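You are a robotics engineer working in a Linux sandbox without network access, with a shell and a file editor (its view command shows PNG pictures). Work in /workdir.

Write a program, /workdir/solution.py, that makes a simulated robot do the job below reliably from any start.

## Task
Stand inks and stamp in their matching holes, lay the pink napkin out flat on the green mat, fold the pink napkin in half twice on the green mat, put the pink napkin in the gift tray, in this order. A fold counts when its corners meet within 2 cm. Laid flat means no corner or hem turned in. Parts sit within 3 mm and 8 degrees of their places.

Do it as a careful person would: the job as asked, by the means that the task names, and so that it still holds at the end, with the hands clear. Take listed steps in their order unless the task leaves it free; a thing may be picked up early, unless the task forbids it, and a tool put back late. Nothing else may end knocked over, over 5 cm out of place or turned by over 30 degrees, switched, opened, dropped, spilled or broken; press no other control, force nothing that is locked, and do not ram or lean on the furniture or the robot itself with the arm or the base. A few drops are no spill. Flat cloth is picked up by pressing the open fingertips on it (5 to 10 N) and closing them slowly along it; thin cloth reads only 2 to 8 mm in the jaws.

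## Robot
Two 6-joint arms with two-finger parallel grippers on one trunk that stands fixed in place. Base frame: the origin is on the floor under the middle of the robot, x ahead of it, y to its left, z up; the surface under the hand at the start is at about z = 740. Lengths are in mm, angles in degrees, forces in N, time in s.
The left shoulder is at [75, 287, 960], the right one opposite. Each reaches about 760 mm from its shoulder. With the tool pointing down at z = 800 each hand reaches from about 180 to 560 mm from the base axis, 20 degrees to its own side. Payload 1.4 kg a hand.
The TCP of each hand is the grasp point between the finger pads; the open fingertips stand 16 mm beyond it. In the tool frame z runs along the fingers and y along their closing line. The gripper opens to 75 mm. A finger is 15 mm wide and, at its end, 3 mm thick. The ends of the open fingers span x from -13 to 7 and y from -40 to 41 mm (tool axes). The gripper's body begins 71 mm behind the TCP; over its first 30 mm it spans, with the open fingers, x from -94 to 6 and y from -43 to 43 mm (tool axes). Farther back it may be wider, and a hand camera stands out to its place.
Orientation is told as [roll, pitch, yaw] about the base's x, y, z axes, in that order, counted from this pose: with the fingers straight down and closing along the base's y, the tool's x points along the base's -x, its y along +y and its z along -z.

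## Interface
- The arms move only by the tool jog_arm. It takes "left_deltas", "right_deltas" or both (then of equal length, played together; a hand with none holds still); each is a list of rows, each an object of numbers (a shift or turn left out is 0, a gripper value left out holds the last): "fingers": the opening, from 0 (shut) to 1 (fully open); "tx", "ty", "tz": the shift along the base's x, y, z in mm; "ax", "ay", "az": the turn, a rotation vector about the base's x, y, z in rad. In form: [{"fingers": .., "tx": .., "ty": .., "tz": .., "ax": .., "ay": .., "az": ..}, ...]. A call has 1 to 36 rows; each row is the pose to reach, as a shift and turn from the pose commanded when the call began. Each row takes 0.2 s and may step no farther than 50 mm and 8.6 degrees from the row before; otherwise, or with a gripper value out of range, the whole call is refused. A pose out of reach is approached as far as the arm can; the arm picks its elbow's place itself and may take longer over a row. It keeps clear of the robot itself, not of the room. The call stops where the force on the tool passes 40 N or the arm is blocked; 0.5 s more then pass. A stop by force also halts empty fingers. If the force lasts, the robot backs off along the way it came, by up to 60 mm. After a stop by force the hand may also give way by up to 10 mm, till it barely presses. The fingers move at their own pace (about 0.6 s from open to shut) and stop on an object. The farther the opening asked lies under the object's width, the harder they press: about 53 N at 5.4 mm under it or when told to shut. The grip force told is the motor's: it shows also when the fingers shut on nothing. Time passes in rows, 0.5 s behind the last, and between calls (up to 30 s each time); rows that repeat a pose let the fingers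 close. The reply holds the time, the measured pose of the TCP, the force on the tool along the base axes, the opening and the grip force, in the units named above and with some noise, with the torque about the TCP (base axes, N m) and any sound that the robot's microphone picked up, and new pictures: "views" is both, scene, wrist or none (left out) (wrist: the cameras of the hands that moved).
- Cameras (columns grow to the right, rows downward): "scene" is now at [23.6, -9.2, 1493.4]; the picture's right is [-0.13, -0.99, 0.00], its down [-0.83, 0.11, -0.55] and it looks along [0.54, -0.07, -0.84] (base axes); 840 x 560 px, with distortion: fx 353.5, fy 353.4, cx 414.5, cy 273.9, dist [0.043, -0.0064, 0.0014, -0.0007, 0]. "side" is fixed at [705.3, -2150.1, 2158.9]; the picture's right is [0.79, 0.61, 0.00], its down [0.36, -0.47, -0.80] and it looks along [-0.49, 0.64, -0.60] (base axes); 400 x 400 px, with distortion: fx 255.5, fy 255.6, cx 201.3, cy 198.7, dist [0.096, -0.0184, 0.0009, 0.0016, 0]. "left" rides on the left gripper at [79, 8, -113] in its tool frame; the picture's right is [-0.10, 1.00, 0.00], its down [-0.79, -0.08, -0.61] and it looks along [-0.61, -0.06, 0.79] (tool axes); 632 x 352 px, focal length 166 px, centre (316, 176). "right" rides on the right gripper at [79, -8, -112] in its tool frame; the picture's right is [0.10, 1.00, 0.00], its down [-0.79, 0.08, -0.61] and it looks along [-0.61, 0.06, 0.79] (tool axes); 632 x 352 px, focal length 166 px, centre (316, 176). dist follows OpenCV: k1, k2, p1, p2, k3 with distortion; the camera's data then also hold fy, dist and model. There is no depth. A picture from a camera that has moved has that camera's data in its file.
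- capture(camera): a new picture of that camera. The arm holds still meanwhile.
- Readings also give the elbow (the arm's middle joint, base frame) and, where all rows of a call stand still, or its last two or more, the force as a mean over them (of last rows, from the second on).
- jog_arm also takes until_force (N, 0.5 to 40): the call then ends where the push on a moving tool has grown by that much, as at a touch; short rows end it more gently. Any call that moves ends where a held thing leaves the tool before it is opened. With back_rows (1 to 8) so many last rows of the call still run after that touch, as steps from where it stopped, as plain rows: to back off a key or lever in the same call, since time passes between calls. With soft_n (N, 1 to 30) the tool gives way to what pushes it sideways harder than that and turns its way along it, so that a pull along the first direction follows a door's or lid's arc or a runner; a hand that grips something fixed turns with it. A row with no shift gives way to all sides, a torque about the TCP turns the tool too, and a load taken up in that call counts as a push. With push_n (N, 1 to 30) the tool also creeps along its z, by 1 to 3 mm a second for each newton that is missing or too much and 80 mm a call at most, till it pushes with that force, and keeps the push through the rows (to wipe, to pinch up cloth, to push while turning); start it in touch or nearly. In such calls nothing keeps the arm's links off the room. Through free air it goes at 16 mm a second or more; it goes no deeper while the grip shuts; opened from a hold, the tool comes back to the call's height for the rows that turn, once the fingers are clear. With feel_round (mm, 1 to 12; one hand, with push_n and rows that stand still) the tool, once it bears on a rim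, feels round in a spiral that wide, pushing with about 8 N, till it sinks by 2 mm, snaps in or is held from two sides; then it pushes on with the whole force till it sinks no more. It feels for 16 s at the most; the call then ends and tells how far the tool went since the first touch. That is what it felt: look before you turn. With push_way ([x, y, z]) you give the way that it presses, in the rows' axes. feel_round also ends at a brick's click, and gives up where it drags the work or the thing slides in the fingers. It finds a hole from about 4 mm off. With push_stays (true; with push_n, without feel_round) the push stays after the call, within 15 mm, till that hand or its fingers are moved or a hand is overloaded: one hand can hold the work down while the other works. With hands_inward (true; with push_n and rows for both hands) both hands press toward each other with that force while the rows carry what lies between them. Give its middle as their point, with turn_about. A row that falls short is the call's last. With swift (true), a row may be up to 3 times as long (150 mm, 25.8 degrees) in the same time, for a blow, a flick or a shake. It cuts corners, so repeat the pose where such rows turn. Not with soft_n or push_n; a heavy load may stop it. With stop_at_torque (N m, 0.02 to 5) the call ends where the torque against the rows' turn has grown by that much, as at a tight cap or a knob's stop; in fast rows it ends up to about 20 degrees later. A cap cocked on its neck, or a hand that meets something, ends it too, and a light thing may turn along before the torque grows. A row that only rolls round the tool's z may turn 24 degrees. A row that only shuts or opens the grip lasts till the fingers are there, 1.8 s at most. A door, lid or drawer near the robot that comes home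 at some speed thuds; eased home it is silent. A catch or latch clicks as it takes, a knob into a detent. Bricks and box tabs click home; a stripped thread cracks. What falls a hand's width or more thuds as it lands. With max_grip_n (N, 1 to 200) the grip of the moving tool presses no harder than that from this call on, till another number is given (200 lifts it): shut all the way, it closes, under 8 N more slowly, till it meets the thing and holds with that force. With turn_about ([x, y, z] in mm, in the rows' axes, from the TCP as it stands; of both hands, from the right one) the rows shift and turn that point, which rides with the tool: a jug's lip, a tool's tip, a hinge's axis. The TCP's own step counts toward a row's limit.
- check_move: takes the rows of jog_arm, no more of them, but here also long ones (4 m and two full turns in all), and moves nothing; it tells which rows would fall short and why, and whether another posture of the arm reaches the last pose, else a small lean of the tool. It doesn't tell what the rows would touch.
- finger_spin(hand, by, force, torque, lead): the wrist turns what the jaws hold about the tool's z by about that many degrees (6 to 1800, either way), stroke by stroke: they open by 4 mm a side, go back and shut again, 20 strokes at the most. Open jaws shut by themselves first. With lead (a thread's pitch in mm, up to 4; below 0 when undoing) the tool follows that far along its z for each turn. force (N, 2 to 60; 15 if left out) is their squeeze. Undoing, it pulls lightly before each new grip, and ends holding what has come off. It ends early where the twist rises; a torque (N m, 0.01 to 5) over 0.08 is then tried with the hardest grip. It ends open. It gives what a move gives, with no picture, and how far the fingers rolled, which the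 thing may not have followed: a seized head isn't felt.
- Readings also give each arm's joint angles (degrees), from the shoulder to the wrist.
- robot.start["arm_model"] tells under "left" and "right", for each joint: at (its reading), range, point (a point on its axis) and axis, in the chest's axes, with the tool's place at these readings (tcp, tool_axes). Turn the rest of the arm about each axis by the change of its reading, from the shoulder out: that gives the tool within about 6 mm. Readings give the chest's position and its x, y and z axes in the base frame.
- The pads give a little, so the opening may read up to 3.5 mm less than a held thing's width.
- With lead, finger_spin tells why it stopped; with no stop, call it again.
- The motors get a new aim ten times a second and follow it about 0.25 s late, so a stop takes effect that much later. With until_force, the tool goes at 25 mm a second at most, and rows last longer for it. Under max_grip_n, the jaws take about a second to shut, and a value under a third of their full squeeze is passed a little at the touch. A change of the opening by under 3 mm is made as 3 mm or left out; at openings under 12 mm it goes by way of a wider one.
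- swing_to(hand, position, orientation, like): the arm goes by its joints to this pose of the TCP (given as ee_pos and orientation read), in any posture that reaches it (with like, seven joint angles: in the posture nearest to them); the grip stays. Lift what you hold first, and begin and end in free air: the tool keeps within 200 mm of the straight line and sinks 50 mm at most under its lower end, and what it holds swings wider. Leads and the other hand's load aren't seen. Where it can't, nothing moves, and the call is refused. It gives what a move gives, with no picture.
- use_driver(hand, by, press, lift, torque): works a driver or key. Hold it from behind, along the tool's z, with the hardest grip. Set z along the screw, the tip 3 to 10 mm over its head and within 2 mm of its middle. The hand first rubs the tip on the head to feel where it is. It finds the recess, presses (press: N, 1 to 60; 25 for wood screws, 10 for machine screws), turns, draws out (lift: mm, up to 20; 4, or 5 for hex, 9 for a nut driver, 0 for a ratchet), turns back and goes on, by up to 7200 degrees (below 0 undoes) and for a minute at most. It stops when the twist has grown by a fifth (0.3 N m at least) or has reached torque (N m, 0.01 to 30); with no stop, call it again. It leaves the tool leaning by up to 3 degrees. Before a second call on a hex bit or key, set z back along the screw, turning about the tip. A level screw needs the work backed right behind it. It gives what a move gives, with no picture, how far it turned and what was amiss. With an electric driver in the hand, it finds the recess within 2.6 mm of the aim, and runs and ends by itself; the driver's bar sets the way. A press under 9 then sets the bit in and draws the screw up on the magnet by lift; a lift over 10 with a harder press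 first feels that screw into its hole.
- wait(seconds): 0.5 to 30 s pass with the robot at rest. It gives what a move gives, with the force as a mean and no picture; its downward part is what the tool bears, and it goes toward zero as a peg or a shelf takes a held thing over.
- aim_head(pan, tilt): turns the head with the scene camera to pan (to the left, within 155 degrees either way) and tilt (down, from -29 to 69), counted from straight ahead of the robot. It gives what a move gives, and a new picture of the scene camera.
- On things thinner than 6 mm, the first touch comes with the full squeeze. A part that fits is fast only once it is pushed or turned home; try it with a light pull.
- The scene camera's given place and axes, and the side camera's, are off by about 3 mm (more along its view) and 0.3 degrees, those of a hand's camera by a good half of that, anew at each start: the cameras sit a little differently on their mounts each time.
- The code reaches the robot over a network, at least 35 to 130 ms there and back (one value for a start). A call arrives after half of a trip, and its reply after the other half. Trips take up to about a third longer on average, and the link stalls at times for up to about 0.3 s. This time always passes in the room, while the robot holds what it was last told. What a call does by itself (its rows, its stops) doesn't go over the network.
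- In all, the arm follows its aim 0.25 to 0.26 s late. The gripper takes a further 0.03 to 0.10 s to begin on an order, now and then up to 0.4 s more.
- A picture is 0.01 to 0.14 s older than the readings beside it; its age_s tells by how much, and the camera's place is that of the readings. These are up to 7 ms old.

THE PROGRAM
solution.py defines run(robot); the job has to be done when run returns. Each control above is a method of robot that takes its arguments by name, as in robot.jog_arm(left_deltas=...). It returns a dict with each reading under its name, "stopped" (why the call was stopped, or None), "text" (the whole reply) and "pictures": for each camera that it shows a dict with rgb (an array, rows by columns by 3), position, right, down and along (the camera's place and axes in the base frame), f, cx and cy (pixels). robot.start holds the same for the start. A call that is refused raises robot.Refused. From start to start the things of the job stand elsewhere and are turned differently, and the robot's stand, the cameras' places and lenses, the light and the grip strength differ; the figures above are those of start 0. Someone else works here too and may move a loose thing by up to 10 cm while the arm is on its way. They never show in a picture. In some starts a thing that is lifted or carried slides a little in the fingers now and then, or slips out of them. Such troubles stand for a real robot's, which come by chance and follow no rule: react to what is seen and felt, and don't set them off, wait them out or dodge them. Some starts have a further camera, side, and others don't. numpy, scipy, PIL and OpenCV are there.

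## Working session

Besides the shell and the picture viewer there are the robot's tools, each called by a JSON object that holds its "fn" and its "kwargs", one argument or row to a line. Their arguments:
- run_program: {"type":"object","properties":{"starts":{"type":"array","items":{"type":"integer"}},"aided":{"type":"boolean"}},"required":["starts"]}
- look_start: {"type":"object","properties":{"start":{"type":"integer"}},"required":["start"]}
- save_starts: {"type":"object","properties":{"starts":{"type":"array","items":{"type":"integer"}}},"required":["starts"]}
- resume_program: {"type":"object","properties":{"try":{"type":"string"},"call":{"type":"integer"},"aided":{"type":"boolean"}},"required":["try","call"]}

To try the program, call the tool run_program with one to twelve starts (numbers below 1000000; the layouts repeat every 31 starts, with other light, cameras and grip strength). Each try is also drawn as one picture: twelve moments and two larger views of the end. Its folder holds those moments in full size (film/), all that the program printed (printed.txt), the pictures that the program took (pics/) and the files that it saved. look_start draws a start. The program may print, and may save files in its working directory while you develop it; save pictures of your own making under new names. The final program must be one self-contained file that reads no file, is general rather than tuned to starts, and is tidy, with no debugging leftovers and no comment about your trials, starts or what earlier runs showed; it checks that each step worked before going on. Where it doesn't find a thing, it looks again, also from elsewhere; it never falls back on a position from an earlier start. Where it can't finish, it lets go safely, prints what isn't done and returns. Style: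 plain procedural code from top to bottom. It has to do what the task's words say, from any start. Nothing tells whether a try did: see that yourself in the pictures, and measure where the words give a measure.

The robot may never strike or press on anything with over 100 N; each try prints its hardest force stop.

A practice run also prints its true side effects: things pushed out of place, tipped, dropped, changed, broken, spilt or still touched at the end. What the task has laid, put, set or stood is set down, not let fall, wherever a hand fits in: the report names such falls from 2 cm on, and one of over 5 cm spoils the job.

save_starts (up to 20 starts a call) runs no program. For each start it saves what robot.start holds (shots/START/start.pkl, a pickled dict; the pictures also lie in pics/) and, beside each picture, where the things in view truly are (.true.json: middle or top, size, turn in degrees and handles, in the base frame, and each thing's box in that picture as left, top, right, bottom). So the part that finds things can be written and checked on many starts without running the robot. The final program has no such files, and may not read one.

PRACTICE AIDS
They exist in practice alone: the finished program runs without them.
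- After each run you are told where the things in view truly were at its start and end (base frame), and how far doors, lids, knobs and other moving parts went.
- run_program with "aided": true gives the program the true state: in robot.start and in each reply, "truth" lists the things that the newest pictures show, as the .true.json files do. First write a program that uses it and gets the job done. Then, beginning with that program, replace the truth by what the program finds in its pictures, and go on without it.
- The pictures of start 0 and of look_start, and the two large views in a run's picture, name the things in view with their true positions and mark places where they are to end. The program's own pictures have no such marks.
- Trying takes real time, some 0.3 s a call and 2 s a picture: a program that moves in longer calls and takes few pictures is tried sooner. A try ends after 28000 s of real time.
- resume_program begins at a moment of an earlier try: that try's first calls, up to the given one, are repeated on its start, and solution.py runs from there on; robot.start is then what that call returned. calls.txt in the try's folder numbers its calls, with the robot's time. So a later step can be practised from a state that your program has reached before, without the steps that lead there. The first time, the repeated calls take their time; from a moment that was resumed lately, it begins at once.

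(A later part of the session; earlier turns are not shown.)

```bash
cd /workdir; cat dev/p3_parts.py
```

```text
# ---------------------------------------------------------------- keeping clear of things

WALL_FROM_MAT = 545.0
TRUNK_X = 165.0
TRUNK_Z = 842.0
CAMERA = np.array([79.0, 0.0, -112.0])


def hand_points(opening):
    """Points on the fingers, the gripper's body and the camera, in the tool's axes."""
    points = [(7 - share * (20 + 0.8 * (TIP - z)), way * (opening / 2 + outer * thick), z)
              for z, thick in ((16, 3), (6, 7), (-4, 11), (-14, 15), (-26, 21), (-40, 30), (-55, 38))
              for share in (0, 0.33, 0.67, 1) for way in (-1, 1) for outer in (0, 1)]
    return np.vstack([points, grid([-94, -70, -45, -20, 6], [-43, -20, 0, 20, 43], [-71]),
                      grid([62, 85, 108], [-26, 0, 26], [-95, -140])])


def off_tray(S, points):
    """How far points are from the tray, seen from above."""
    return np.linalg.norm(np.maximum(np.abs(to_frame(S['tray'], points)) - TRAY_HALF, 0), axis=-1)


def room(S, side, pose, points, spared=None):
    """How far these points of the hand, and the arm, keep from the table, wall, trunk, tray and standing things."""
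    p, R = pose
    body, points = points[:, 2] < -60, points @ R.T + p
    pan, shoulder, elbow, wrist = joints_for(S, side, p, R)[:4]
    link = rot([0, 0, pan]) @ rot([0, shoulder + elbow + wrist, 0])
    motors = p + R @ [-44, 0, -166] + np.array([[105, 0, 0], [0, 0, 74], [0, 0, -50]]) @ link.T
    gaps = [points[body, 2].min() - MAT_Z,
            S['mat'][1] + WALL_FROM_MAT - max(points[:, 1].max(), motors[:, 1].max() + 45),
            np.maximum(points[:, 0] - TRUNK_X, points[:, 2] - TRUNK_Z).min(),
            (np.linalg.norm(points[:, :2] - arm_base(side), axis=1) - np.interp(points[:, 2], (920, 960), (62, 90))).min(),
            np.maximum(off_tray(S, points), points[:, 2] - RIM_Z + 6).min()]
    posts = [(*foot[:2], 13, foot[2] + 40) for colour, foot in S['feet'].items() if colour != spared]
    posts += [(*foot[:2], 11.5, foot[2] + 58) for colour, foot in S['feet'].items() if colour != spared]
    for x, y, radius, top in posts + S['heap']:
        gaps.append(np.maximum(np.hypot(points[:, 0] - x, points[:, 1] - y) - radius, points[:, 2] - top).min())
    return min(gaps)


def best_grasp(S, side, colour, foot, leans, grips, picking):
    """The cheapest (cost, yaw, lean, grip) for holding a part that stands at foot.  For picking it has to be in sight."""
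    bearing = heading(foot[:2] - arm_base(side))
    best = (np.inf, None, None, None)
    for height, size in grips:
        points = hand_points(size + (20 if picking else 8))
        for turn, lean in grid(np.arange(-90, 91, 10), leans):
            cost = abs(turn) / 12 + abs(lean - 12) / 5 + (height - 28) / 2 + 4 * S['setbacks'][colour] * S['dice'].random()
            if cost < best[0]:
                R = tool(bearing + turn, lean)
                low, high = tips_at(foot + UP * height, R), tips_at(foot + UP * (height + 70), R)
                spare = min(margin(S, side, *low), margin(S, side, *high))
                if spare > 3:
                    gap = min(room(S, side, low, points, colour), room(S, side, high, points, colour))
                    cost += 0.6 * max(14 - spare, 0) + 0.8 * max(10 - gap, 0) + 5 * max(3 - gap, 0)
                    for p in (low[0], high[0])[:2 * picking]:
                        sight = np.linspace(CAMERA, R.T @ (foot - p), 20)[:-2]
                        cost += 1.5 * np.clip(8 - room(S, side, (p, R), sight, colour), 0, 12)
                    best = min(best, (cost, bearing + turn, lean, (height, size)), key=lambda entry: entry[0])
    return best


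def round_the_base(side, start, goal):
    """Poses from start to goal on a way that keeps off the arm's own base."""
    way = []
    for share in np.linspace(0, 1, 2 + int(np.linalg.norm(goal[0] - start[0]) / 80))[1:]:
        p, R = between(start, goal, share)
        outward = p[:2] - arm_base(side)
        least = min(300, np.linalg.norm(start[0][:2] - arm_base(side)) + 500 * share,
                    np.linalg.norm(goal[0][:2] - arm_base(side)) + 500 * (1 - share))
        way.append((at(arm_base(side) + unit(outward) * max(np.linalg.norm(outward), least), p[2]), R))
    return way


def travel(S, side, goal, clear=870.0, **options):
    """Takes an empty hand up, across and down to a pose, its fingertips at least this high on the way."""
    start = S['aim'][side]
    first, last = [(at(p, max(p[2], clear - TIP * R[2, 2])), R) for p, R in (start, goal)]
    way = [first] if start[0][2] < first[0][2] - 5 else []
    if first[0][2] > last[0][2] + 120:
        first = at(0.3 * start[0] + 0.7 * goal[0], last[0][2] + 70), between(start, goal, 0.7)[1]
        way.append(first)
    return move(S, {side: way + round_the_base(side, first, last) + [goal]}, step=42, **options)


def withdraw(S, sides=tuple(SIDES)):
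    """Lifts the hands straight up and parks them."""
    paths = {}
    for side in sides:
        p, R = S['aim'][side]
        if np.linalg.norm(p - parked(side)[0]) > 10:
            paths[side] = [(at(p, max(p[2], 880)), R), parked(side)]
    if paths and not move(S, paths, step=44, hold=1):
        park(S, sides)


# ---------------------------------------------------------------- standing the inks and the stamp in their holes

def hole_place(S, colour):
    return from_frame(S['tray'], HOLES[colour], FLOOR_Z)


def look_for_tray(S):
    """Finds the tray, turning the head if need be, and gives the picture."""
    withdraw(S)
    for pan in (None, 20, -20, 0):
        if pan is not None:
            S['robot'].aim_head(pan=pan, tilt=56)
        pic = head_picture(S)
        tray = find_tray(pic, S['mat'][:2] + [-200, 40], S['mat'][:2] + [250, 500])
        if tray is not None:
            S['tray'] = tray
            S['feet'] = {colour: hole_place(S, colour) for colour in S['placed']}
            return pic
    raise Trouble('the gift tray is not in view')


def note_parts(S, pic):
    """Notes where the picture shows those parts standing whose places are not known."""
    middle = S['mat'][:2]
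    for colour in PARTS:
        if colour not in S['feet']:
            found = [foot for score, foot in standing_parts(pic, colour, middle + [-240, -620], middle + [330, 300])
                     if score > 0.15 and off_tray(S, foot) > 10
                     and sum(np.linalg.norm(foot - wrong) < 15 for wrong in S['not found at'][colour]) < 3]
            if found:
                S['feet'][colour] = found[0]


def survey(S):
    """Looks for the tray, the parts and the napkin's heap with the head camera."""
    before = S.get('tray')
    pic = look_for_tray(S)
    keep(S, pic, 'survey')  #DEV
    if before is None or np.linalg.norm(S['tray'][:2] - before[:2]) > 35:
        S['tray home'] = S['tray']
    near, believed = grid(np.arange(-3, 4), np.arange(-3, 4), [0]), S['placed']
    S['placed'] = [colour for colour, shape in PARTS.items()
                   if part_scores(pic, likeness(pic, colour), shape, hole_place(S, colour) + near, np.tile(UP, (len(near), 1))).max()
                   > (0.22 if colour in believed else 0.36)]
    S['feet'] = {colour: hole_place(S, colour) for colour in S['placed']}
    note_parts(S, pic)
    cells = from_frame(S['mat'], grid(np.arange(-220, 380, 30), np.arange(-560, 300, 30)), TABLE_Z + 15)
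    pink = sample(cv2.blur(likeness(pic, 'pink'), (7, 7)), project(pic, cells)) > 0.6
    S['heap'] = [(x, y, 22, 795) for x, y, _ in cells[pink]]


def search(S):
    """Looks over the table with the hands' cameras till a part that is not in its hole shows."""
    for side, ahead, aside in (('right', -60, -330), ('right', 60, -300), ('right', 0, -80), ('left', 0, 120), ('left', 0, 330)):
        spot = at(np.maximum(S['mat'][:2] + [ahead, aside], [350, -520]), 900)
        found = reaching(S, side, spot, None, 0)
        if found and travel(S, side, tips_at(spot, tool(*found)), hold=2):
            note_parts(S, hand_picture(S, side))
        withdraw(S)
        if len(S['feet']) > len(S['placed']):
            return


def sight_part(S, side, colour, foot, reach):
    """Where the hand's camera sees the part standing, near a place, or None."""
    pic = hand_picture(S, side)
    keep(S, pic, colour)  #DEV
    found = standing_parts(pic, colour, foot - reach, foot + reach, foot[2])
    say('sight', colour, [(round(float(a), 2), b - foot) for a, b in found[:2]])  #DEV
    if not found or found[0][0] < 0.25:
        return None
    return fit_part(pic, PARTS[colour], found[0][1], UP, np.eye(6)[:2])[0]


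def take_part(S, side, colour, yaw, lean, hold):
    """Grips a standing part.  Gives its foot and axis in the tool's axes, or None if it is not in the hand."""
    foot, R, (height, size) = S['feet'][colour], tool(yaw, lean), hold
    if not travel(S, side, tips_at(foot + UP * 85, R), hold=1, fingers={side: size + 20}):
        return None
    seen = sight_part(S, side, colour, foot, 40)
    if seen is None or np.linalg.norm(seen - foot) > 20:
        S['not found at'][colour].append(foot)
        return None
    move(S, {side: tips_at(seen + UP * 66, R)}, step=20, hold=1)
    settle(S, [side], 3, 2)
    if not move(S, {side: tips_at(seen + UP * height, R)}, step=15, hold=1):
        return None
    settle(S, [side], 2, 3)
    seen = sight_part(S, side, colour, seen, 20)
    if seen is None:
        return None
    move(S, {side: tips_at(seen + UP * height, R)}, hold=1)
    settle(S, [side], 1.5, 3)
    grip(S, {side: [size + 10, size + 3, 0, 0, 0]}, rows=5)
    say('gripped', width(S, side), miss(S, side))  #DEV
    if not size - 7 < width(S, side) < size + 7:
        grip(S, {side: size + 20})
        return None
    pic = hand_picture(S, side)
    keep(S, pic, 'held')  #DEV
    exact = place_by_mat(pic, S['mat'], False) if off_rim(S['mat'], seen) < 0 else None
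    p, R = hand(S, side)
    if exact:
        back = camera_axes(pic) @ camera_axes(exact).T
        p, R = exact['position'] + back.T @ (p - pic['position']), back.T @ R
    seen = at(p + TIP * R[:, 2], MAT_Z if exact else foot[2])
    seen = fit_part(exact or pic, PARTS[colour], seen, UP, np.eye(6)[:2])[0]
    say('held', exact is not None, 'err', truth_error(S, colour, seen), R.T @ (seen - p - TIP * R[:, 2]))  #DEV
    return {'foot': R.T @ (seen - p), 'axis': R.T @ UP, 'width': width(S, side), 'lean': lean, 'from': (seen, yaw)}


def holding(held, foot, yaw):
    """The hand's pose that has the held part upright with its foot at a point."""
    R = tool(yaw, held['lean'])
    R = rot(np.cross(R @ held['axis'], UP)) @ R
    return foot - R @ held['foot'], R


def still_held(S, side, held):
    return width(S, side) > held['width'] - 8


def carry_part(S, side, colour, held, foot, yaw):
    """Carries the held part to a point, as low as the things on the way allow.  False if it did not get there."""
    start, goal = S['aim'][side], holding(held, foot, yaw)
    ring = np.c_[circle((0, 0), PARTS[colour]['radius'], 8), np.zeros(8)]
    points = np.vstack([hand_points(held['width']), held['foot'] + ring @ start[1]])
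    low = (start[0] + start[1] @ held['foot'])[2]
    for z in (758, 785, 820):
        way = [(start[0] + UP * (max(z, foot[2], low) - low), start[1])]
        way += round_the_base(side, way[0], (goal[0] + UP * max(z - foot[2], 0), goal[1]))
        poses = [between(a, b, share) for a, b in zip(way, way[1:]) for share in np.linspace(0.1, 1, 10)]
        if all(room(S, side, pose, points, colour) > 12 for pose in poses[:-1]):
            break
    say('carry at', z)  #DEV
    return (move(S, {side: way[0]}, step=18) and move(S, {side: way[1:] + [goal]}, step=28, hold=1)
            and still_held(S, side, held))


def let_go(S, side, opening):
    """Opens the fingers a little and lifts them off what they held."""
    grip(S, {side: opening}, rows=4)
    p, R = hand(S, side)
    S['aim'][side] = p, R
    move(S, {side: (p + UP * 50, R)}, step=14)


def set_down(S, side, colour, held, foot, yaw):
    """Stands the held part at a point or, if the way there is barred, where it was taken from."""
    for foot, yaw in ((foot, yaw), held['from'], held['from']):
        if not still_held(S, side, held) or carry_part(S, side, colour, held, foot + UP * 12, yaw):
            break
    if still_held(S, side, held):
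        p, R = S['aim'][side]
        move(S, {side: (p - UP * ((p + R @ held['foot'] - foot)[2] + 5), R)}, step=6, hold=2)
        say('set down', miss(S, side))  #DEV
    let_go(S, side, held['width'] + 22)


def hand_over(S, colour, lean, hold):
    """Stands the part on a free spot of the mat where the left hand can take it with this lean."""
    spots = from_frame(S['mat'], grid(np.arange(-150, 100, 25), np.arange(-175, 176, 25)), MAT_Z)
    others = [foot[:2] for foot in S['feet'].values()] + [post[:2] for post in S['heap']]
    free = np.minimum(off_tray(S, spots), np.linalg.norm(spots[:, None, :2] - others, axis=2).min(1))
    far = np.max([np.linalg.norm(spots[:, :2] - arm_base(side), axis=1) for side in SIDES], 0)
    options = []
    for spot in spots[np.argsort(np.maximum(far, 420) + 4 * np.maximum(90 - free, 0) + np.maximum(310 - spots[:, 0], 0))[:6]]:
        options.append((best_grasp(S, 'left', colour, spot, [lean], [hold], True)[0] + 0.5 * len(options), spot))
    spot = min(options, key=lambda option: option[0])[1]
    options = [(*best_grasp(S, side, colour, S['feet'][colour], np.arange(-18, 62, 6), PARTS[colour]['grips'], True), side)
               for side in SIDES]
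    cost, yaw, lean, hold, side = min(options, key=lambda option: option[0])
    say('hand over', side, colour, spot, cost, yaw, lean, hold)  #DEV
    held = cost < np.inf and take_part(S, side, colour, yaw, lean, hold)
    if held:
        yaw = best_grasp(S, side, colour, spot, [lean], [hold], False)[1]
        set_down(S, side, colour, held, spot, heading(spot[:2] - arm_base(side)) if yaw is None else yaw)
    return bool(held)


def sight_hole(S, colour):
    """The hole's mouth as the left hand's camera sees it, or None."""
    pic = hand_picture(S, 'left')
    keep(S, pic, 'hole')  #DEV
    seen = place_by_tray(pic, S['tray'], S['placed'])
    if seen is None:
        return None
    mouth = from_frame(S['tray'], HOLES[colour], STRIP_Z)
    return pic['position'] + camera_axes(pic) @ camera_axes(seen).T @ (mouth - seen['position'])


def insert_part(S, colour, held, yaw):
    """Dips the tilted part's near edge into the hole, draws it against the wall, rights it and pushes it home."""
    radius = PARTS[colour]['radius']
    ahead, left = at(toward(yaw), 0), at(toward(yaw + 90), 0)

    def tilted(mouth, off, z, tilt):
        p, R = holding(held, mouth, yaw)
        edge, turn = mouth - radius * ahead, rot(-np.radians(tilt) * left)
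        return edge + turn @ (p - edge) + off * ahead + z * UP, turn @ R

    def foot():
        p, R = hand(S, 'left')
        return p + R @ held['foot']

    for _ in range(3):
        mouth = sight_hole(S, colour)
        if mouth is None:
            return False
        move(S, {'left': tilted(mouth, 5, 8, 12)}, step=10, turn=4, hold=1)
        settle(S, ['left'], 2, 2)
        mouth = sight_hole(S, colour)
        if mouth is None:
            return False
        move(S, {'left': tilted(mouth, 5, 4, 12)}, hold=1)
        settle(S, ['left'], 1.5, 3)
        fr = np.r_[mouth[:2], np.radians(yaw)]  #DEV
        say('above', to_frame(fr, foot()), (foot() - mouth)[2].round(1), 'true', truth_hole(colour))  #DEV
        for row in ((3, -3, 12), (-4, -9, 12), (-4, -14, 8), (-3, -19, 4), (-2, -23, 1), (-1, -27, 0)):
            move(S, {'left': tilted(mouth, *row)}, step=4, turn=0.8, hold=1)
            say(row, to_frame(fr, foot()), (foot() - mouth)[2].round(1), S['reply']['left_force'])  #DEV
        if foot()[2] < mouth[2] - 13:
            let_go(S, 'left', held['width'] + 10)
            return True
        move(S, {'left': holding(held, mouth + UP * 15, yaw)}, step=8, hold=1)
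    return False


def stand_part(S, colour):
    """Takes a part one step on: over to the left hand, or into its hole.  False after a setback."""
    hole, foot = hole_place(S, colour), S['feet'][colour]
    cost, yaw, lean, hold = best_grasp(S, 'left', colour, hole, np.arange(-6, 58, 4), PARTS[colour]['grips'], False)
    say('==', colour, hole, cost, yaw, lean, hold, foot)  #DEV
    if cost == np.inf:
        return False
    cost, pick_yaw = best_grasp(S, 'left', colour, foot, [lean], [hold], True)[:2]
    if cost > 30 + 4 * S['setbacks'][colour] or off_rim(S['mat'], foot) > -20:
        return hand_over(S, colour, lean, hold)
    held = take_part(S, 'left', colour, pick_yaw, lean, hold)
    if held is None:
        return False
    if carry_part(S, 'left', colour, held, at(hole, STRIP_Z + 20), yaw) and insert_part(S, colour, held, yaw):
        S['placed'].append(colour)
        return True
    set_down(S, 'left', colour, held, *held['from'])
    return False


def stand_parts(S):
    """Stands each part in its hole, the hole farthest from the left arm first."""
    S.update({'placed': [], 'setbacks': dict.fromkeys(PARTS, 0), 'not found at': {colour: [] for colour in PARTS}})
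    for _ in range(45):
        survey(S)
        if len(S['placed']) == len(PARTS):
            S['heap'] = []
            return
        if len(S['feet']) == len(S['placed']):
            search(S)
        todo = [colour for colour in S['feet'] if colour not in S['placed'] and S['setbacks'][colour] < 8]
        if not todo:
            break
        colour = max(todo, key=lambda name: np.linalg.norm(hole_place(S, name)[:2] - arm_base('left')) - 200 * (S['setbacks'][name] // 3))
        if not stand_part(S, colour):
            S['setbacks'][colour] += 1
            say('SETBACK', colour)  #DEV
    raise Trouble('not in their holes: ' + ', '.join(colour for colour in PARTS if colour not in S['placed']))


def slide_tray(S, goal):
    """Takes the tray by its wall and slides it to a place."""
    for _ in range(3):
        shift = goal - S['tray'][:2]
        if np.linalg.norm(shift) < 14:
            return
        options, moved = [], dict(S, tray=S['tray'] + [2000, 0, 0])
        for u, v, turn in [(u, v, 90) for u in (-103, 103) for v in (-10, 40, 90)] + [(u, 138, 0) for u in (-50, 0, 50)]:
            spot = from_frame(S['tray'], [u, v], 0)[:2]
            bearing = heading(spot - arm_base('left'))
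            yaw = bearing + wrap(np.degrees(S['tray'][2]) + turn - bearing, 180)
            (cost, lean), (later, leaned) = (stance(moved, 'left', xy, yaw, 30) for xy in (spot, spot + shift))
            options.append((cost + later + abs(yaw - bearing) / 10 + np.hypot(u, v - 30) / 30, spot, yaw, max(lean or 0, leaned or 0)))
        cost, spot, yaw, lean = min(options, key=lambda option: option[0])
        say('slide tray', shift, cost, spot, yaw, lean)  #DEV
        R = tool(yaw, lean)
        if cost == np.inf or not travel(S, 'left', tips_at(at(spot, RIM_Z + 15), R), hold=1, fingers={'left': 30}):
            return
        settle(S, ['left'], 2.5, 3)
        move(S, {'left': tips_at(at(spot, RIM_Z - 14), R)}, step=10, hold=1)
        settle(S, ['left'], 2.5, 2)
        grip(S, {'left': [20, 10, 0, 0]}, rows=4)
        say('wall', width(S, 'left'), miss(S, 'left'))  #DEV
        if width(S, 'left') > 0.5:
            move(S, {'left': tips_at(at(spot + shift, RIM_Z - 13), R)}, step=8, hold=2)
            settle(S, ['left'], 4, 2)
        let_go(S, 'left', 24)
        look_for_tray(S)
        say('tray now', S['tray'])  #DEV


def make_room(S):
    """Slides the tray to the left where it covers so much of the mat that the napkin does not fit beside it."""
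    rim = from_frame(S['tray'], resampled(oblong(-TRAY_HALF[0], *TRAY_HALF), 5), 0)[:, :2] - S['mat'][:2]
    lack = NAPKIN + 34 - MAT_SIZE[1] / 2 - rim[np.abs(rim[:, 0]) < 190, 1].min(initial=np.inf)
    if lack > 8:
        slide_tray(S, S['tray'][:2] + [0, lack + 8])
```

```bash
cd /workdir; cat dev/p4_cloth.py
```

```text
# ---------------------------------------------------------------- seeing the napkin

NAPKIN = 312.0
CLOTH_Z = 744.0


def resampled(line, spacing=2.0):
    closed = np.vstack([line, line[:1]])
    run = np.r_[0, np.cumsum(np.linalg.norm(np.diff(closed, axis=0), axis=1))]
    return np.stack([np.interp(np.arange(0, run[-1], spacing), run, closed[:, k]) for k in (0, 1)], 1)


def napkin_outline(pic, mat, z=CLOTH_Z):
    """The napkin's outline at a height, anticlockwise with a point every 2 mm, or None."""
    low = mat[:2] + [-300, -640]
    cells = low + 2.0 * np.moveaxis(np.indices((350, 600)), 0, -1)
    pixels = project(pic, np.dstack([cells, np.full(cells.shape[:2], z)]))
    mask = ((sample(likeness(pic, 'pink'), pixels) > 0.5) & in_picture(pic, pixels)).astype(np.uint8)
    mask = cv2.morphologyEx(cv2.morphologyEx(mask, cv2.MORPH_CLOSE, square(3)), cv2.MORPH_OPEN, square(3))
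    line = max(cv2.findContours(mask, cv2.RETR_EXTERNAL, cv2.CHAIN_APPROX_NONE)[0], key=cv2.contourArea, default=None)
    if line is None or cv2.contourArea(line) < 1000:
        return None
    line = low + 2.0 * line[:, 0, ::-1]
    line = resampled(gaussian_filter1d(line, 1.5, axis=0, mode='wrap')[::1 if area(line) > 0 else -1])
    outward = unit(np.roll(line, -2, 0) - np.roll(line, 2, 0))[:, ::-1] * [1, -1]
    offsets = np.arange(-7, 7.1, 1.0)
    scans = line[:, None] + outward[:, None] * offsets[:, None]
    colours = sample(smooth(pic, 0.7) / pic['white'], project(pic, np.dstack([scans, np.full(scans.shape[:2], z)])))
    redness = colours[..., 0] - colours[..., 1]
    fall = redness[:, :-4] - redness[:, 4:]
    weights = np.maximum(fall - 0.6 * fall.max(1, keepdims=True), 0) + 1e-9
    shifts = gaussian_filter1d(weights @ offsets[2:-2] / weights.sum(1), 1.5, mode='wrap')
    return resampled(line + outward * shifts[:, None])


def area(line):
    return cv2.contourArea(np.float32(line), True)


def depth_in(line, points):
    """How far points lie inside an outline."""
    line = np.float32(line[::2])
    return np.array([cv2.pointPolygonTest(line, (float(x), float(y)), True) for x, y in points[:, :2]])


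def corner_at(line, index):
    """The corner near a point of the outline: its tip, its angle, its two edges' ways and how far they run straight."""
    line = np.roll(line, -index, 0)
    ways, middles, runs = [], [], []
    for edge in (line, line[::-1]):
        middle = edge[4:22].mean(0)
        way = np.linalg.svd(edge[4:22] - middle)[2][0]
        way *= np.sign(way @ (middle - line[0]))
        run = 22
        while run < min(170, len(edge) // 2):
            chord = unit(edge[run] - edge[4])
            if np.abs((edge[4:run] - edge[4]) @ [chord[1], -chord[0]]).max() > 4:
                break
            run += 1
        ways, middles, runs = ways + [way], middles + [middle], runs + [2.0 * run]
    angle = (heading(ways[1]) - heading(ways[0])) % 360
    tip = line[0]
    if 50 < angle < 130:
        tip = middles[0] + ways[0] * np.linalg.solve(np.c_[ways[0], -ways[1]], middles[1] - middles[0])[0]
    return {'tip': tip, 'angle': angle, 'ways': ways, 'runs': runs, 'blunt': np.linalg.norm(line - tip, axis=1).min(),
            'index': index}


def corners_of(line):
    """All corners that stick out of the outline."""
    ahead, behind = unit(np.roll(line, -12, 0) - line), unit(line - np.roll(line, 12, 0))
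    turn = np.degrees(np.arctan2(behind[:, 0] * ahead[:, 1] - behind[:, 1] * ahead[:, 0], (ahead * behind).sum(1)))
    peaks = np.flatnonzero((turn == maximum_filter1d(turn, 21, mode='wrap')) & (turn > min(35, turn.max() - 1)))
    return [corner_at(line, index) for index in peaks]


def doubt(corner):
    """How unlike a flat corner of the napkin a corner of its outline is."""
    return abs(corner['angle'] - 90) + 3 * max(corner['blunt'] - 3, 0) + sum(max(90 - run, 0) for run in corner['runs']) / 4


def four_corners(line):
    """Where the four straight sides that fit an outline meet, anticlockwise from the far right."""
    box = cv2.boxPoints(cv2.minAreaRect(np.float32(line))).astype(float)
    box = box[np.argsort([(heading(corner - box.mean(0)) + 90) % 360 for corner in box])]
    sides = []
    for start, end in zip(box, np.roll(box, -1, 0)):
        along, inward = to_frame(np.r_[start, np.radians(heading(end - start))], line).T
        size, breadth = np.linalg.norm(end - start), inward.max()
        near = line[(np.abs(along - size / 2) < 0.38 * size) & (inward < breadth / 4)]
        sides.append(cv2.fitLine(np.float32(near if len(near) > 5 else [start, end]), cv2.DIST_HUBER, 2, 0.01, 0.01).reshape(2, 2))
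    return np.array([b + v * np.linalg.solve(np.c_[u, -v], b - a)[1] for (u, a), (v, b) in zip(np.roll(sides, 1, 0), sides)])


def frame_of(corners):
    ahead = unit(corners[0] + corners[1] - corners[2] - corners[3])
    left = unit(corners[1] + corners[2] - corners[0] - corners[3])
    return np.r_[corners.mean(0), np.radians(heading(ahead + [left[1], -left[0]]))]


def roughness(line):
    """By how many mm the worst corner, hem or side of an outline falls short of the flat napkin's."""
    corners = four_corners(line)
    dent = depth_in(resampled(corners), line).max()
    blunt = np.linalg.norm(line[:, None] - corners, axis=2).min(0).max()
    notch = depth_in(resampled(cv2.convexHull(np.float32(line))[:, 0]), line).max()
    short = NAPKIN - np.linalg.norm(corners - np.roll(corners, 1, 0), axis=1).min()
    return max(dent, 0.7 * blunt, notch, 0.7 * short, NAPKIN - area(line) / NAPKIN)


def look_at_napkin(S, sides=tuple(SIDES), z=CLOTH_Z):
    """Takes these hands out of the way and gives the napkin's outline."""
    withdraw(S, sides)
    pic = head_picture(S)
    line = napkin_outline(pic, S['mat'], z)
    keep(S, dict(pic, line=line), S.get('tag', ''))  #DEV
    naplog(S.get('tag', ''))  #DEV
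    if line is None:
        raise Trouble('the napkin is not in view')
    return line


# ---------------------------------------------------------------- handling the napkin

def stance(S, side, xy, yaw, opening):
    """The cost and the lean with which a hand that faces yaw can press its fingertips on the table at a point."""
    points, best = hand_points(opening), (np.inf, None)
    for lean in sorted(range(-15, 55, 3), key=lambda lean: abs(lean - 4)):
        cost = abs(lean - 4) / 3
        if cost < best[0]:
            low, high = (tips_at(at(xy, MAT_Z + z), tool(yaw, lean)) for z in (-14, 60))
            spare = min(margin(S, side, *low), margin(S, side, *high))
            if spare > 3:
                gap = min(room(S, side, low, points), room(S, side, high, points))
                best = min(best, (cost + 0.6 * max(12 - spare, 0) + max(8 - gap, 0) + 20 * max(-gap, 0), lean),
                           key=lambda entry: entry[0])
    return best


def bite_near(S, side, line, target, opening=34.0, inset=13.0):
    """The best (cost, point, yaw, lean) for pinching near a target with both fingertips on the napkin."""
    bearing = heading(target - arm_base(side))
    spots = target + grid(np.arange(-56, 57, 4), np.arange(-56, 57, 4))
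    spots = spots[depth_in(line, spots) > inset]
    best = (np.inf, None, None, None)
    for turn in sorted(range(-90, 91, 15), key=abs):
        half = toward(bearing + turn + 90) * opening / 2
        good = spots[np.minimum(depth_in(line, spots + half), depth_in(line, spots - half)) > inset]
        if len(good):
            spot = good[np.linalg.norm(good - target, axis=1).argmin()]
            cost = np.linalg.norm(spot - target) / 2 + abs(turn) / 10
            if cost < best[0]:
                effort, lean = stance(S, side, spot, bearing + turn, opening)
                best = min(best, (cost + effort, spot, bearing + turn, lean), key=lambda entry: entry[0])
    return best


def pressing(S, side, pose, force):
    """The pose to aim at so that the fingertips press straight down with a force where this pose puts them."""
    q = joints_for(S, side, *pose)
    heights = [p[2] + TIP * R[2, 2] for p, R in (forward(side, q + change) for change in 1e-3 * np.eye(7, 6))]
    return true_pose(side, S['model'][side], q - force * (np.array(heights[:6]) - heights[6]) / STIFFNESS)


def over(bites, height):
    """The poses that have the fingertips at a height over the mat at each (point, yaw, lean)."""
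    return {side: tips_at(at(xy, MAT_Z + height), tool(yaw, lean)) for side, (xy, yaw, lean) in bites.items()}


def come_down(S, bites, opening):
    """Brings the open fingertips to just above the cloth.  False if they did not get there."""
    for side, pose in over(bites, 70).items():
        if np.linalg.norm(pose[0] - S['aim'][side][0]) > 70 and not travel(S, side, pose, fingers={side: opening}):
            return False
    if not (move(S, over(bites, 35), hold=1, fingers=dict.fromkeys(bites, opening)) and move(S, over(bites, 10), step=15, hold=1)):
        return False
    settle(S, bites, 2, 3)
    return True


def press(S, bites, force):
    return move(S, {side: [pose, pressing(S, side, pose, force)] for side, pose in over(bites, 0).items()}, step=10, hold=2)


def pinch(S, bites, opening=34.0, force=6.0, lift=28.0):
    """Presses the open fingertips on the cloth at each (point, yaw, lean), shuts them and lifts a little."""
    if not come_down(S, bites, opening):
        return False
    for _ in range(3):
        press(S, bites, force)
        pressed = [np.r_[tips(S, side) - bites[side][0], S['reply'][side + '_force'][2]] for side in bites]  #DEV
        steps = {side: np.maximum(width(S, side) - opening / 7 * np.arange(1, 8), 0) for side in bites}
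        if grip(S, {side: np.where(step < 4, 0, step) for side, step in steps.items()}, rows=7):
            break
    misses = [tips(S, side) - bites[side][0] for side in bites]  #DEV
    move(S, {side: [pose, over(bites, lift)[side]] for side, pose in over(bites, 4).items()}, step=12, hold=1)
    say('pinch', [(side, np.r_[tuple(b)]) for side, b in bites.items()], pressed, misses, [width(S, side) for side in bites])  #DEV
    return all(holds_cloth(S, side) for side in bites)


def holds_cloth(S, side):
    return 0.9 < width(S, side) < 22


def tips(S, side):
    p, R = hand(S, side)
    return (p + TIP * R[:, 2])[:2]


def aloft(S, side, xy, z, yaw=None, lean=2, roll=0):
    """The pose with the fingertips at a point, or as near to it as the arm reaches."""
    xy = np.array(xy[:2], float)
    while not (found := reaching(S, side, at(xy, z), yaw, lean, 6, roll)):
        xy -= 5 * unit(xy - arm_base(side) - 450 * unit(xy - arm_base(side)))
    return tips_at(at(xy, z), tool(*found, roll))


def frames_round(S, turns):
    return grid(np.arange(230, 720, 5), S['mat'][1] + np.arange(-420, 150, 5), np.radians(turns))


def in_frames(frames, points):
    """The same points laid out in each of many frames."""
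    c, s = np.cos(frames[:, 2:]), np.sin(frames[:, 2:])
    u, v = np.array(points, float).T
    return np.dstack([frames[:, :1] + c * u - s * v, frames[:, 1:2] + s * u + c * v])


def oblong(back, front, half):
    return np.array([(back, -half), (front, -half), (front, half), (back, half)], float)


def best_frame(S, frames, footprint, reaches, on_mat=0.0, extra=0.0):
    """Of these frames, the one where a footprint is clear of the tray and these (side, point, limit) are in reach."""
    covered = in_frames(frames, resampled(np.array(footprint, float), 25))
    gaps = off_tray(S, covered)
    cost = extra + 2 * np.maximum(S['mat'][:2] + [-205, -420] - covered, 0).max((1, 2))
    cost += on_mat * np.maximum(np.abs(to_frame(S['mat'], in_frames(frames, footprint))) - MAT_SIZE / 2 + 25, 0).max(1).sum(1)
    cost += 0.3 * np.maximum(25 - gaps.min(1), 0) ** 2 + 40 * (gaps < 1).sum(1)
    for side, point, limit in reaches:
        point = in_frames(frames, [point])[:, 0]
        far = np.linalg.norm(point - arm_base(side), axis=1)
        cost += np.maximum(far - limit, 0) ** 2 / 100 + np.maximum(260 - far, 0) + np.maximum(265 - point[:, 0], 0)
    return frames[cost.argmin()]


def lay(S, frame, length, holds, slack=0.0, drag=90.0):
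    """Lifts the held napkin clear and lays it down so that it trails from the frame's origin along its x.

    holds gives each hand's (y in the frame, yaw, roll).  Two hands part by up to slack more, till the napkin is taut.
    """
    def point(side, ahead):
        return from_frame(frame, [ahead, holds[side][0] + np.sign(holds[side][0]) * wider], 0)[:2]

    def stage(ahead, z):
        return {side: aloft(S, side, point(side, ahead), z, yaw, 2, roll) for side, (_, yaw, roll) in holds.items()}

    top, run, wider = MAT_Z + length + 12, length + drag, 0.0
    while run > length and not all(point(side, run)[0] > max(250, S['mat'][0] - 200)
                                   and reaching(S, side, at(point(side, run), top), yaw, 2, 6, roll)
                                   for side, (_, yaw, roll) in holds.items()):
        run -= 5
    start, rise = stage(run, top), {}
    for side, (_, _, roll) in holds.items():
        (p, R), (far, turned) = S['aim'][side], start[side]
        spot, R_half = between((p + TIP * R[:, 2], R), (far + TIP * turned[:, 2], turned), 0.4)
        half_way = aloft(S, side, spot, MAT_Z + max(0.65 * length, 150), heading(R_half[:, 0]) + 180, 2, roll)
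        rise[side] = [(p + UP * 50, R), half_way, start[side]][0 if p[2] < top else 2:]
    if not move(S, rise, step=32, hold=3):
        return False
    settle(S, holds, 4, 1)
    for _ in range(int(slack / 7)):
        wider += 7
        move(S, stage(run, top), hold=1)
        settle(S, holds, 4, 1)
        lack = (np.linalg.norm(point('left', run) - point('right', run)) - np.linalg.norm(tips(S, 'left') - tips(S, 'right'))) / 2
        if lack > 7:
            wider -= lack
            break
    naplog('up run %d wider %d' % (run, wider))  #DEV
    late = 0.6 * (run - length)
    stages = [stage(late + (run - late) * share, MAT_Z + 24 + (top - MAT_Z - 24) * share) for share in (0.8, 0.6, 0.4, 0.2, 0)]
    stages.append(stage(0, MAT_Z + 16))
    return (move(S, {side: [poses[side] for poses in stages] for side in holds}, step=26, hold=1)
            and all(holds_cloth(S, side) for side in holds))


def release(S, sides=tuple(SIDES), opening=40.0):
    """Lets go of the napkin on the table.  What still hangs from a hand is first brought down over the mat."""
    def heights(z):
        return {side: (at(S['aim'][side][0], z - TIP * S['aim'][side][1][2, 2]), S['aim'][side][1]) for side in sides}

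    empty = [side for side in sides if width(S, side) > 22]
    withdraw(S, empty)
    sides = [side for side in sides if side not in empty]
    if any(hand(S, side)[0][2] > MAT_Z + 75 for side in sides):
        spots = {side: S['mat'][:2] + [-30, -80 + 100 * SIDES[side] * (len(sides) - 1)] for side in sides}
        move(S, {side: [aloft(S, side, spot, z) for z in (max(S['aim'][side][0][2], 900), 800)] for side, spot in spots.items()}, step=28)
    if sides:
        move(S, heights(MAT_Z + 6), step=14, hold=1)
        grip(S, dict.fromkeys(sides, opening))
        move(S, heights(MAT_Z + 70), step=22)


# ---------------------------------------------------------------- laying the napkin out flat

def trail_from_corner(S, line):
    """Lays the napkin along its diagonal from a corner in the right hand.  Gives the outline, or None."""
    options = [(doubt(corner) / 2, corner['tip']) for corner in corners_of(line)]
    for count in range(2):
        bites = [(cost + 15 * S['dice'].random(), bite_near(S, 'right', line, target))
                 for cost, target in sorted(options, key=lambda option: option[0])[:5]]
        cost, (effort, *bite) = min(bites, key=lambda entry: entry[0] + entry[1][0])
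        if effort == np.inf:
            return None
        frame = best_frame(S, frames_round(S, np.arange(40, 101, 10)), [(0, 0), (260, -130), (430, 0), (260, 150)],
                           [('right', (0, 0), 350), ('right', (490, 0), 590), ('left', (270, -60), 500)])
        if not (pinch(S, {'right': bite}) and lay(S, frame, 400, {'right': (0, None, 0)})):
            return None
        S['tag'] = 'kite'  #DEV
        line = look_at_napkin(S, ['left'])
        far = np.linalg.norm(line - tips(S, 'right'), axis=1)
        say('kite', frame, far.max())  #DEV
        if far.max() > 330 or count:
            return line
        release(S)
        options = [(0, line[far.argmax()])]


def open_out(S, line):
    """Keeps one corner in the right hand while the left hand works its way to the next, laying the napkin from both."""
    line, dropped = trail_from_corner(S, line), None
    for _ in range(3):
        if line is None or not holds_cloth(S, 'right'):
            return
        held, options = tips(S, 'right'), []
        axis = np.r_[held, np.radians(heading(line[np.linalg.norm(line - held, axis=1).argmax()] - held))]
        for corner in corners_of(line):
            ahead, aside = to_frame(axis, line[corner['index']])
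            if ahead > 100 and abs(aside) > 25 and (dropped is None or np.linalg.norm(corner['tip'] - dropped) > 110):
                effort, *bite = bite_near(S, 'left', line, corner['tip'])
                cost = effort + abs(np.hypot(ahead, aside) - 285) / 2 + doubt(corner) / 4 - min(abs(aside), 100) / 4
                options.append((cost, bite))
                say('shoulder', line[corner['index']], round(ahead), round(aside), round(corner['angle']), round(min(effort, 999)), round(min(cost, 999)))  #DEV
        cost, bite = min(options, key=lambda option: option[0], default=(np.inf, None))
        if cost == np.inf:
            return
        if pinch(S, {'left': bite}):
            frame = best_frame(S, frames_round(S, [180]), [(0, -160), (300, -210), (320, 150), (0, 160)],
                               [('left', (0, -140), 600), ('right', (0, 140), 600), ('left', (370, -140), 520)])
            half = np.linalg.norm(tips(S, 'left') - tips(S, 'right')) / 2
            say('lay', frame, half)  #DEV
            if not lay(S, frame, 290, {side: (sign * (10 - min(half, 140)), 0, 0) for side, sign in SIDES.items()}, 70):
                return
            dropped = tips(S, 'left')
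        release(S, ['left'])
        S['tag'] = 'chord'  #DEV
        line = look_at_napkin(S, ['left'])
        if area(line) > 0.75 * NAPKIN ** 2 or best_edge(line)[0] < 45:
            return


def best_edge(line):
    """The (doubt, left corner, right corner) of the near or far edge of the napkin that lies most open."""
    best = (np.inf, None, None)
    for first, second in itertools.permutations(corners_of(line), 2):
        chord = second['tip'] - first['tip']
        stretch = np.roll(line, -first['index'], 0)[:(second['index'] - first['index']) % len(line)]
        bulge = np.abs((stretch - first['tip']) @ unit([chord[1], -chord[0]])).max()
        cost = doubt(first) + doubt(second) + abs(np.linalg.norm(chord) - NAPKIN) + 2 * max(bulge - 5, 0)
        if abs(chord[1]) > 0.7 * np.linalg.norm(chord) and cost < best[0]:
            best = (cost, second['tip'], first['tip']) if chord[1] > 0 else (cost, first['tip'], second['tip'])
    return best


def flat_place(S, way):
    """The frame for the flat napkin, toward the mat's far (1) or near (-1) edge."""
    frames = grid([S['mat'][0] + 24 * way], S['mat'][1] + np.arange(-130, 60, 4), np.radians([-6, -3, 0, 3, 6]))
    return best_frame(S, frames, oblong(-157, 157, 157), [(side, (0, 135 * sign), 450) for side, sign in SIDES.items()],
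                      4.0, 200 * np.abs(frames[:, 2]))


def spread(S, line, left, right):
    """Takes the napkin by two neighbouring corners and lays it out on the mat."""
    opening, inset = 36.0, 14.0
    along = unit(left - right)
    ahead = np.array([along[1], -along[0]])
    way = np.sign((line.mean(0) - left) @ ahead)
    bites = {}
    for side, corner in (('left', left), ('right', right)):
        spot = corner + (way * inset - 2) * ahead - SIDES[side] * (opening / 2 + inset + 1) * along
        for _ in range(15):
            if depth_in(line, spot + 2 * ahead + np.outer([-1, 1], along) * opening / 2).min() > inset - 2:
                break
            spot = spot + 2 * (way * ahead - SIDES[side] * along)
        effort, lean = stance(S, side, spot, heading(ahead), opening)
        if effort > 60:
            return False
        bites[side] = spot, heading(ahead), lean
    half = np.linalg.norm(bites['left'][0] - bites['right'][0]) / 2
    place = flat_place(S, -way)
    start = from_frame(place, [way * (inset - NAPKIN / 2), 0], 0)
    frame = np.r_[np.clip(start[0], 270, 660), start[1], place[2] + np.radians(90 - 90 * way)]
    yaw = np.degrees(place[2])
    say('spread', way, frame, half)  #DEV
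    if not (pinch(S, bites, opening) and lay(S, frame, NAPKIN - inset, {side: (sign * way * half, yaw, 0) for side, sign in SIDES.items()})):
        return True

    def poses(out, z, force=0):
        spots = {side: from_frame(frame, [0, sign * way * (half + out)], 0) for side, sign in SIDES.items()}
        return {side: pressing(S, side, aloft(S, side, spot, MAT_Z + z, yaw), force) for side, spot in spots.items()}

    move(S, poses(-4, 0, 2), step=8, hold=1)
    move(S, poses(20, 0, 2), step=4.4, fingers=dict.fromkeys(SIDES, np.linspace(0, opening + 4, 7)[1:]), hold=2)
    move(S, poses(20, 60), step=20)
    return True


def pull_smooth(S, line):
    """Presses on the two leading corners and slides the napkin along the mat, which draws it smooth."""
    corners = four_corners(line)
    now = frame_of(corners)
    way = 1 if now[0] < S['mat'][0] else -1
    goal = flat_place(S, way)
    P = S.get('P', {})  #DEV
    bites, ends = {}, {}
    for side, sign in SIDES.items():
        spot = to_frame(now, corners[{(1, -1): 0, (1, 1): 1, (-1, 1): 2, (-1, -1): 3}[way, sign]]) - [way * 30, sign * 38]
        start, end = from_frame(now, spot, 0)[:2], from_frame(goal, spot + [0, sign * P.get('part', 8)], 0)[:2]
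        options = []
        for yaw in -sign * np.array([0, 25, 50, 75]):
            (cost, lean), (later, leaned) = stance(S, side, start, yaw, 24), stance(S, side, end, yaw, 24)
            options.append((cost + later + abs(yaw) / 10, yaw, lean, leaned))
        cost, yaw, lean, leaned = min(options, key=lambda option: option[0])
        if cost > 100:
            return False
        bites[side], ends[side] = (start, yaw, lean), (end, yaw, leaned)
    say('pull', way, now, goal, bites, P)  #DEV
    force = P.get('force', 4.0)  #DEV
    if come_down(S, bites, 24) and press(S, bites, force):
        move(S, {side: pressing(S, side, pose, force) for side, pose in over(ends, 0).items()}, step=8, hold=2)
        say('pulled', [np.r_[tips(S, side) - ends[side][0], S['reply'][side + '_force'][2]] for side in SIDES])  #DEV
        lifted = {side: hand(S, side) for side in SIDES}
        move(S, {side: [(p + UP * 3, R), (p + UP * 50, R)] for side, (p, R) in lifted.items()}, step=18)
    return True


def middle_bites(S, line):
    """Bites for both hands, facing each other, at the ends of the flat napkin's middle line; None if out of reach."""
    corners = four_corners(line)
    ends = {'left': (corners[1] + corners[2]) / 2, 'right': (corners[0] + corners[3]) / 2}
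    bites = {}
    for side, sign in SIDES.items():
        inward = sign * unit(ends['right'] - ends['left'])
        spot = ends[side] + 20 * inward
        effort, lean = stance(S, side, spot, heading(inward), 34)
        if effort > 30:
            return None
        bites[side] = spot, heading(inward), lean
    return bites


def lay_flat(S):
    """Works on the napkin till it lies flat on the mat, ready for folding.  Gives its outline."""
    pulls = spreads = 0
    for count in range(45):
        line = look_at_napkin(S)
        opened = area(line) > 0.8 * NAPKIN ** 2
        rough = roughness(line) if opened else np.inf
        edge = best_edge(line)
        say('RESULT', S['tag'], flat_errors(S), 'edge', round(min(edge[0], 999)), 'area %.3f rough %.1f' % (area(line) / 312 ** 2, rough))  #DEV
        if rough < 6.5 + count / 15 and off_rim(S['mat'], line).max() < 0 and middle_bites(S, line):
            return line
        S['P'] = dict(part=S['dice'].choice([4, 12]).item(), force=S['dice'].choice([2.5, 5.0]).item())  #DEV
        if rough < 32 and pulls < 3 and np.linalg.norm(line.mean(0) - flat_place(S, 0)[:2]) < 90 and pull_smooth(S, line):
            pulls += 1
            S['tag'] = 'pull'  #DEV
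        elif edge[0] < (200 if opened else 70) and spreads < 5 and spread(S, line, *edge[1:]):
            pulls, spreads = 0, spreads + 1
            S['tag'] = 'spread'  #DEV
        else:
            open_out(S, line)
            pulls, spreads = 3, 0
            S['tag'] = 'open'  #DEV
        release(S)
    raise Trouble('the napkin does not come to lie flat')
```

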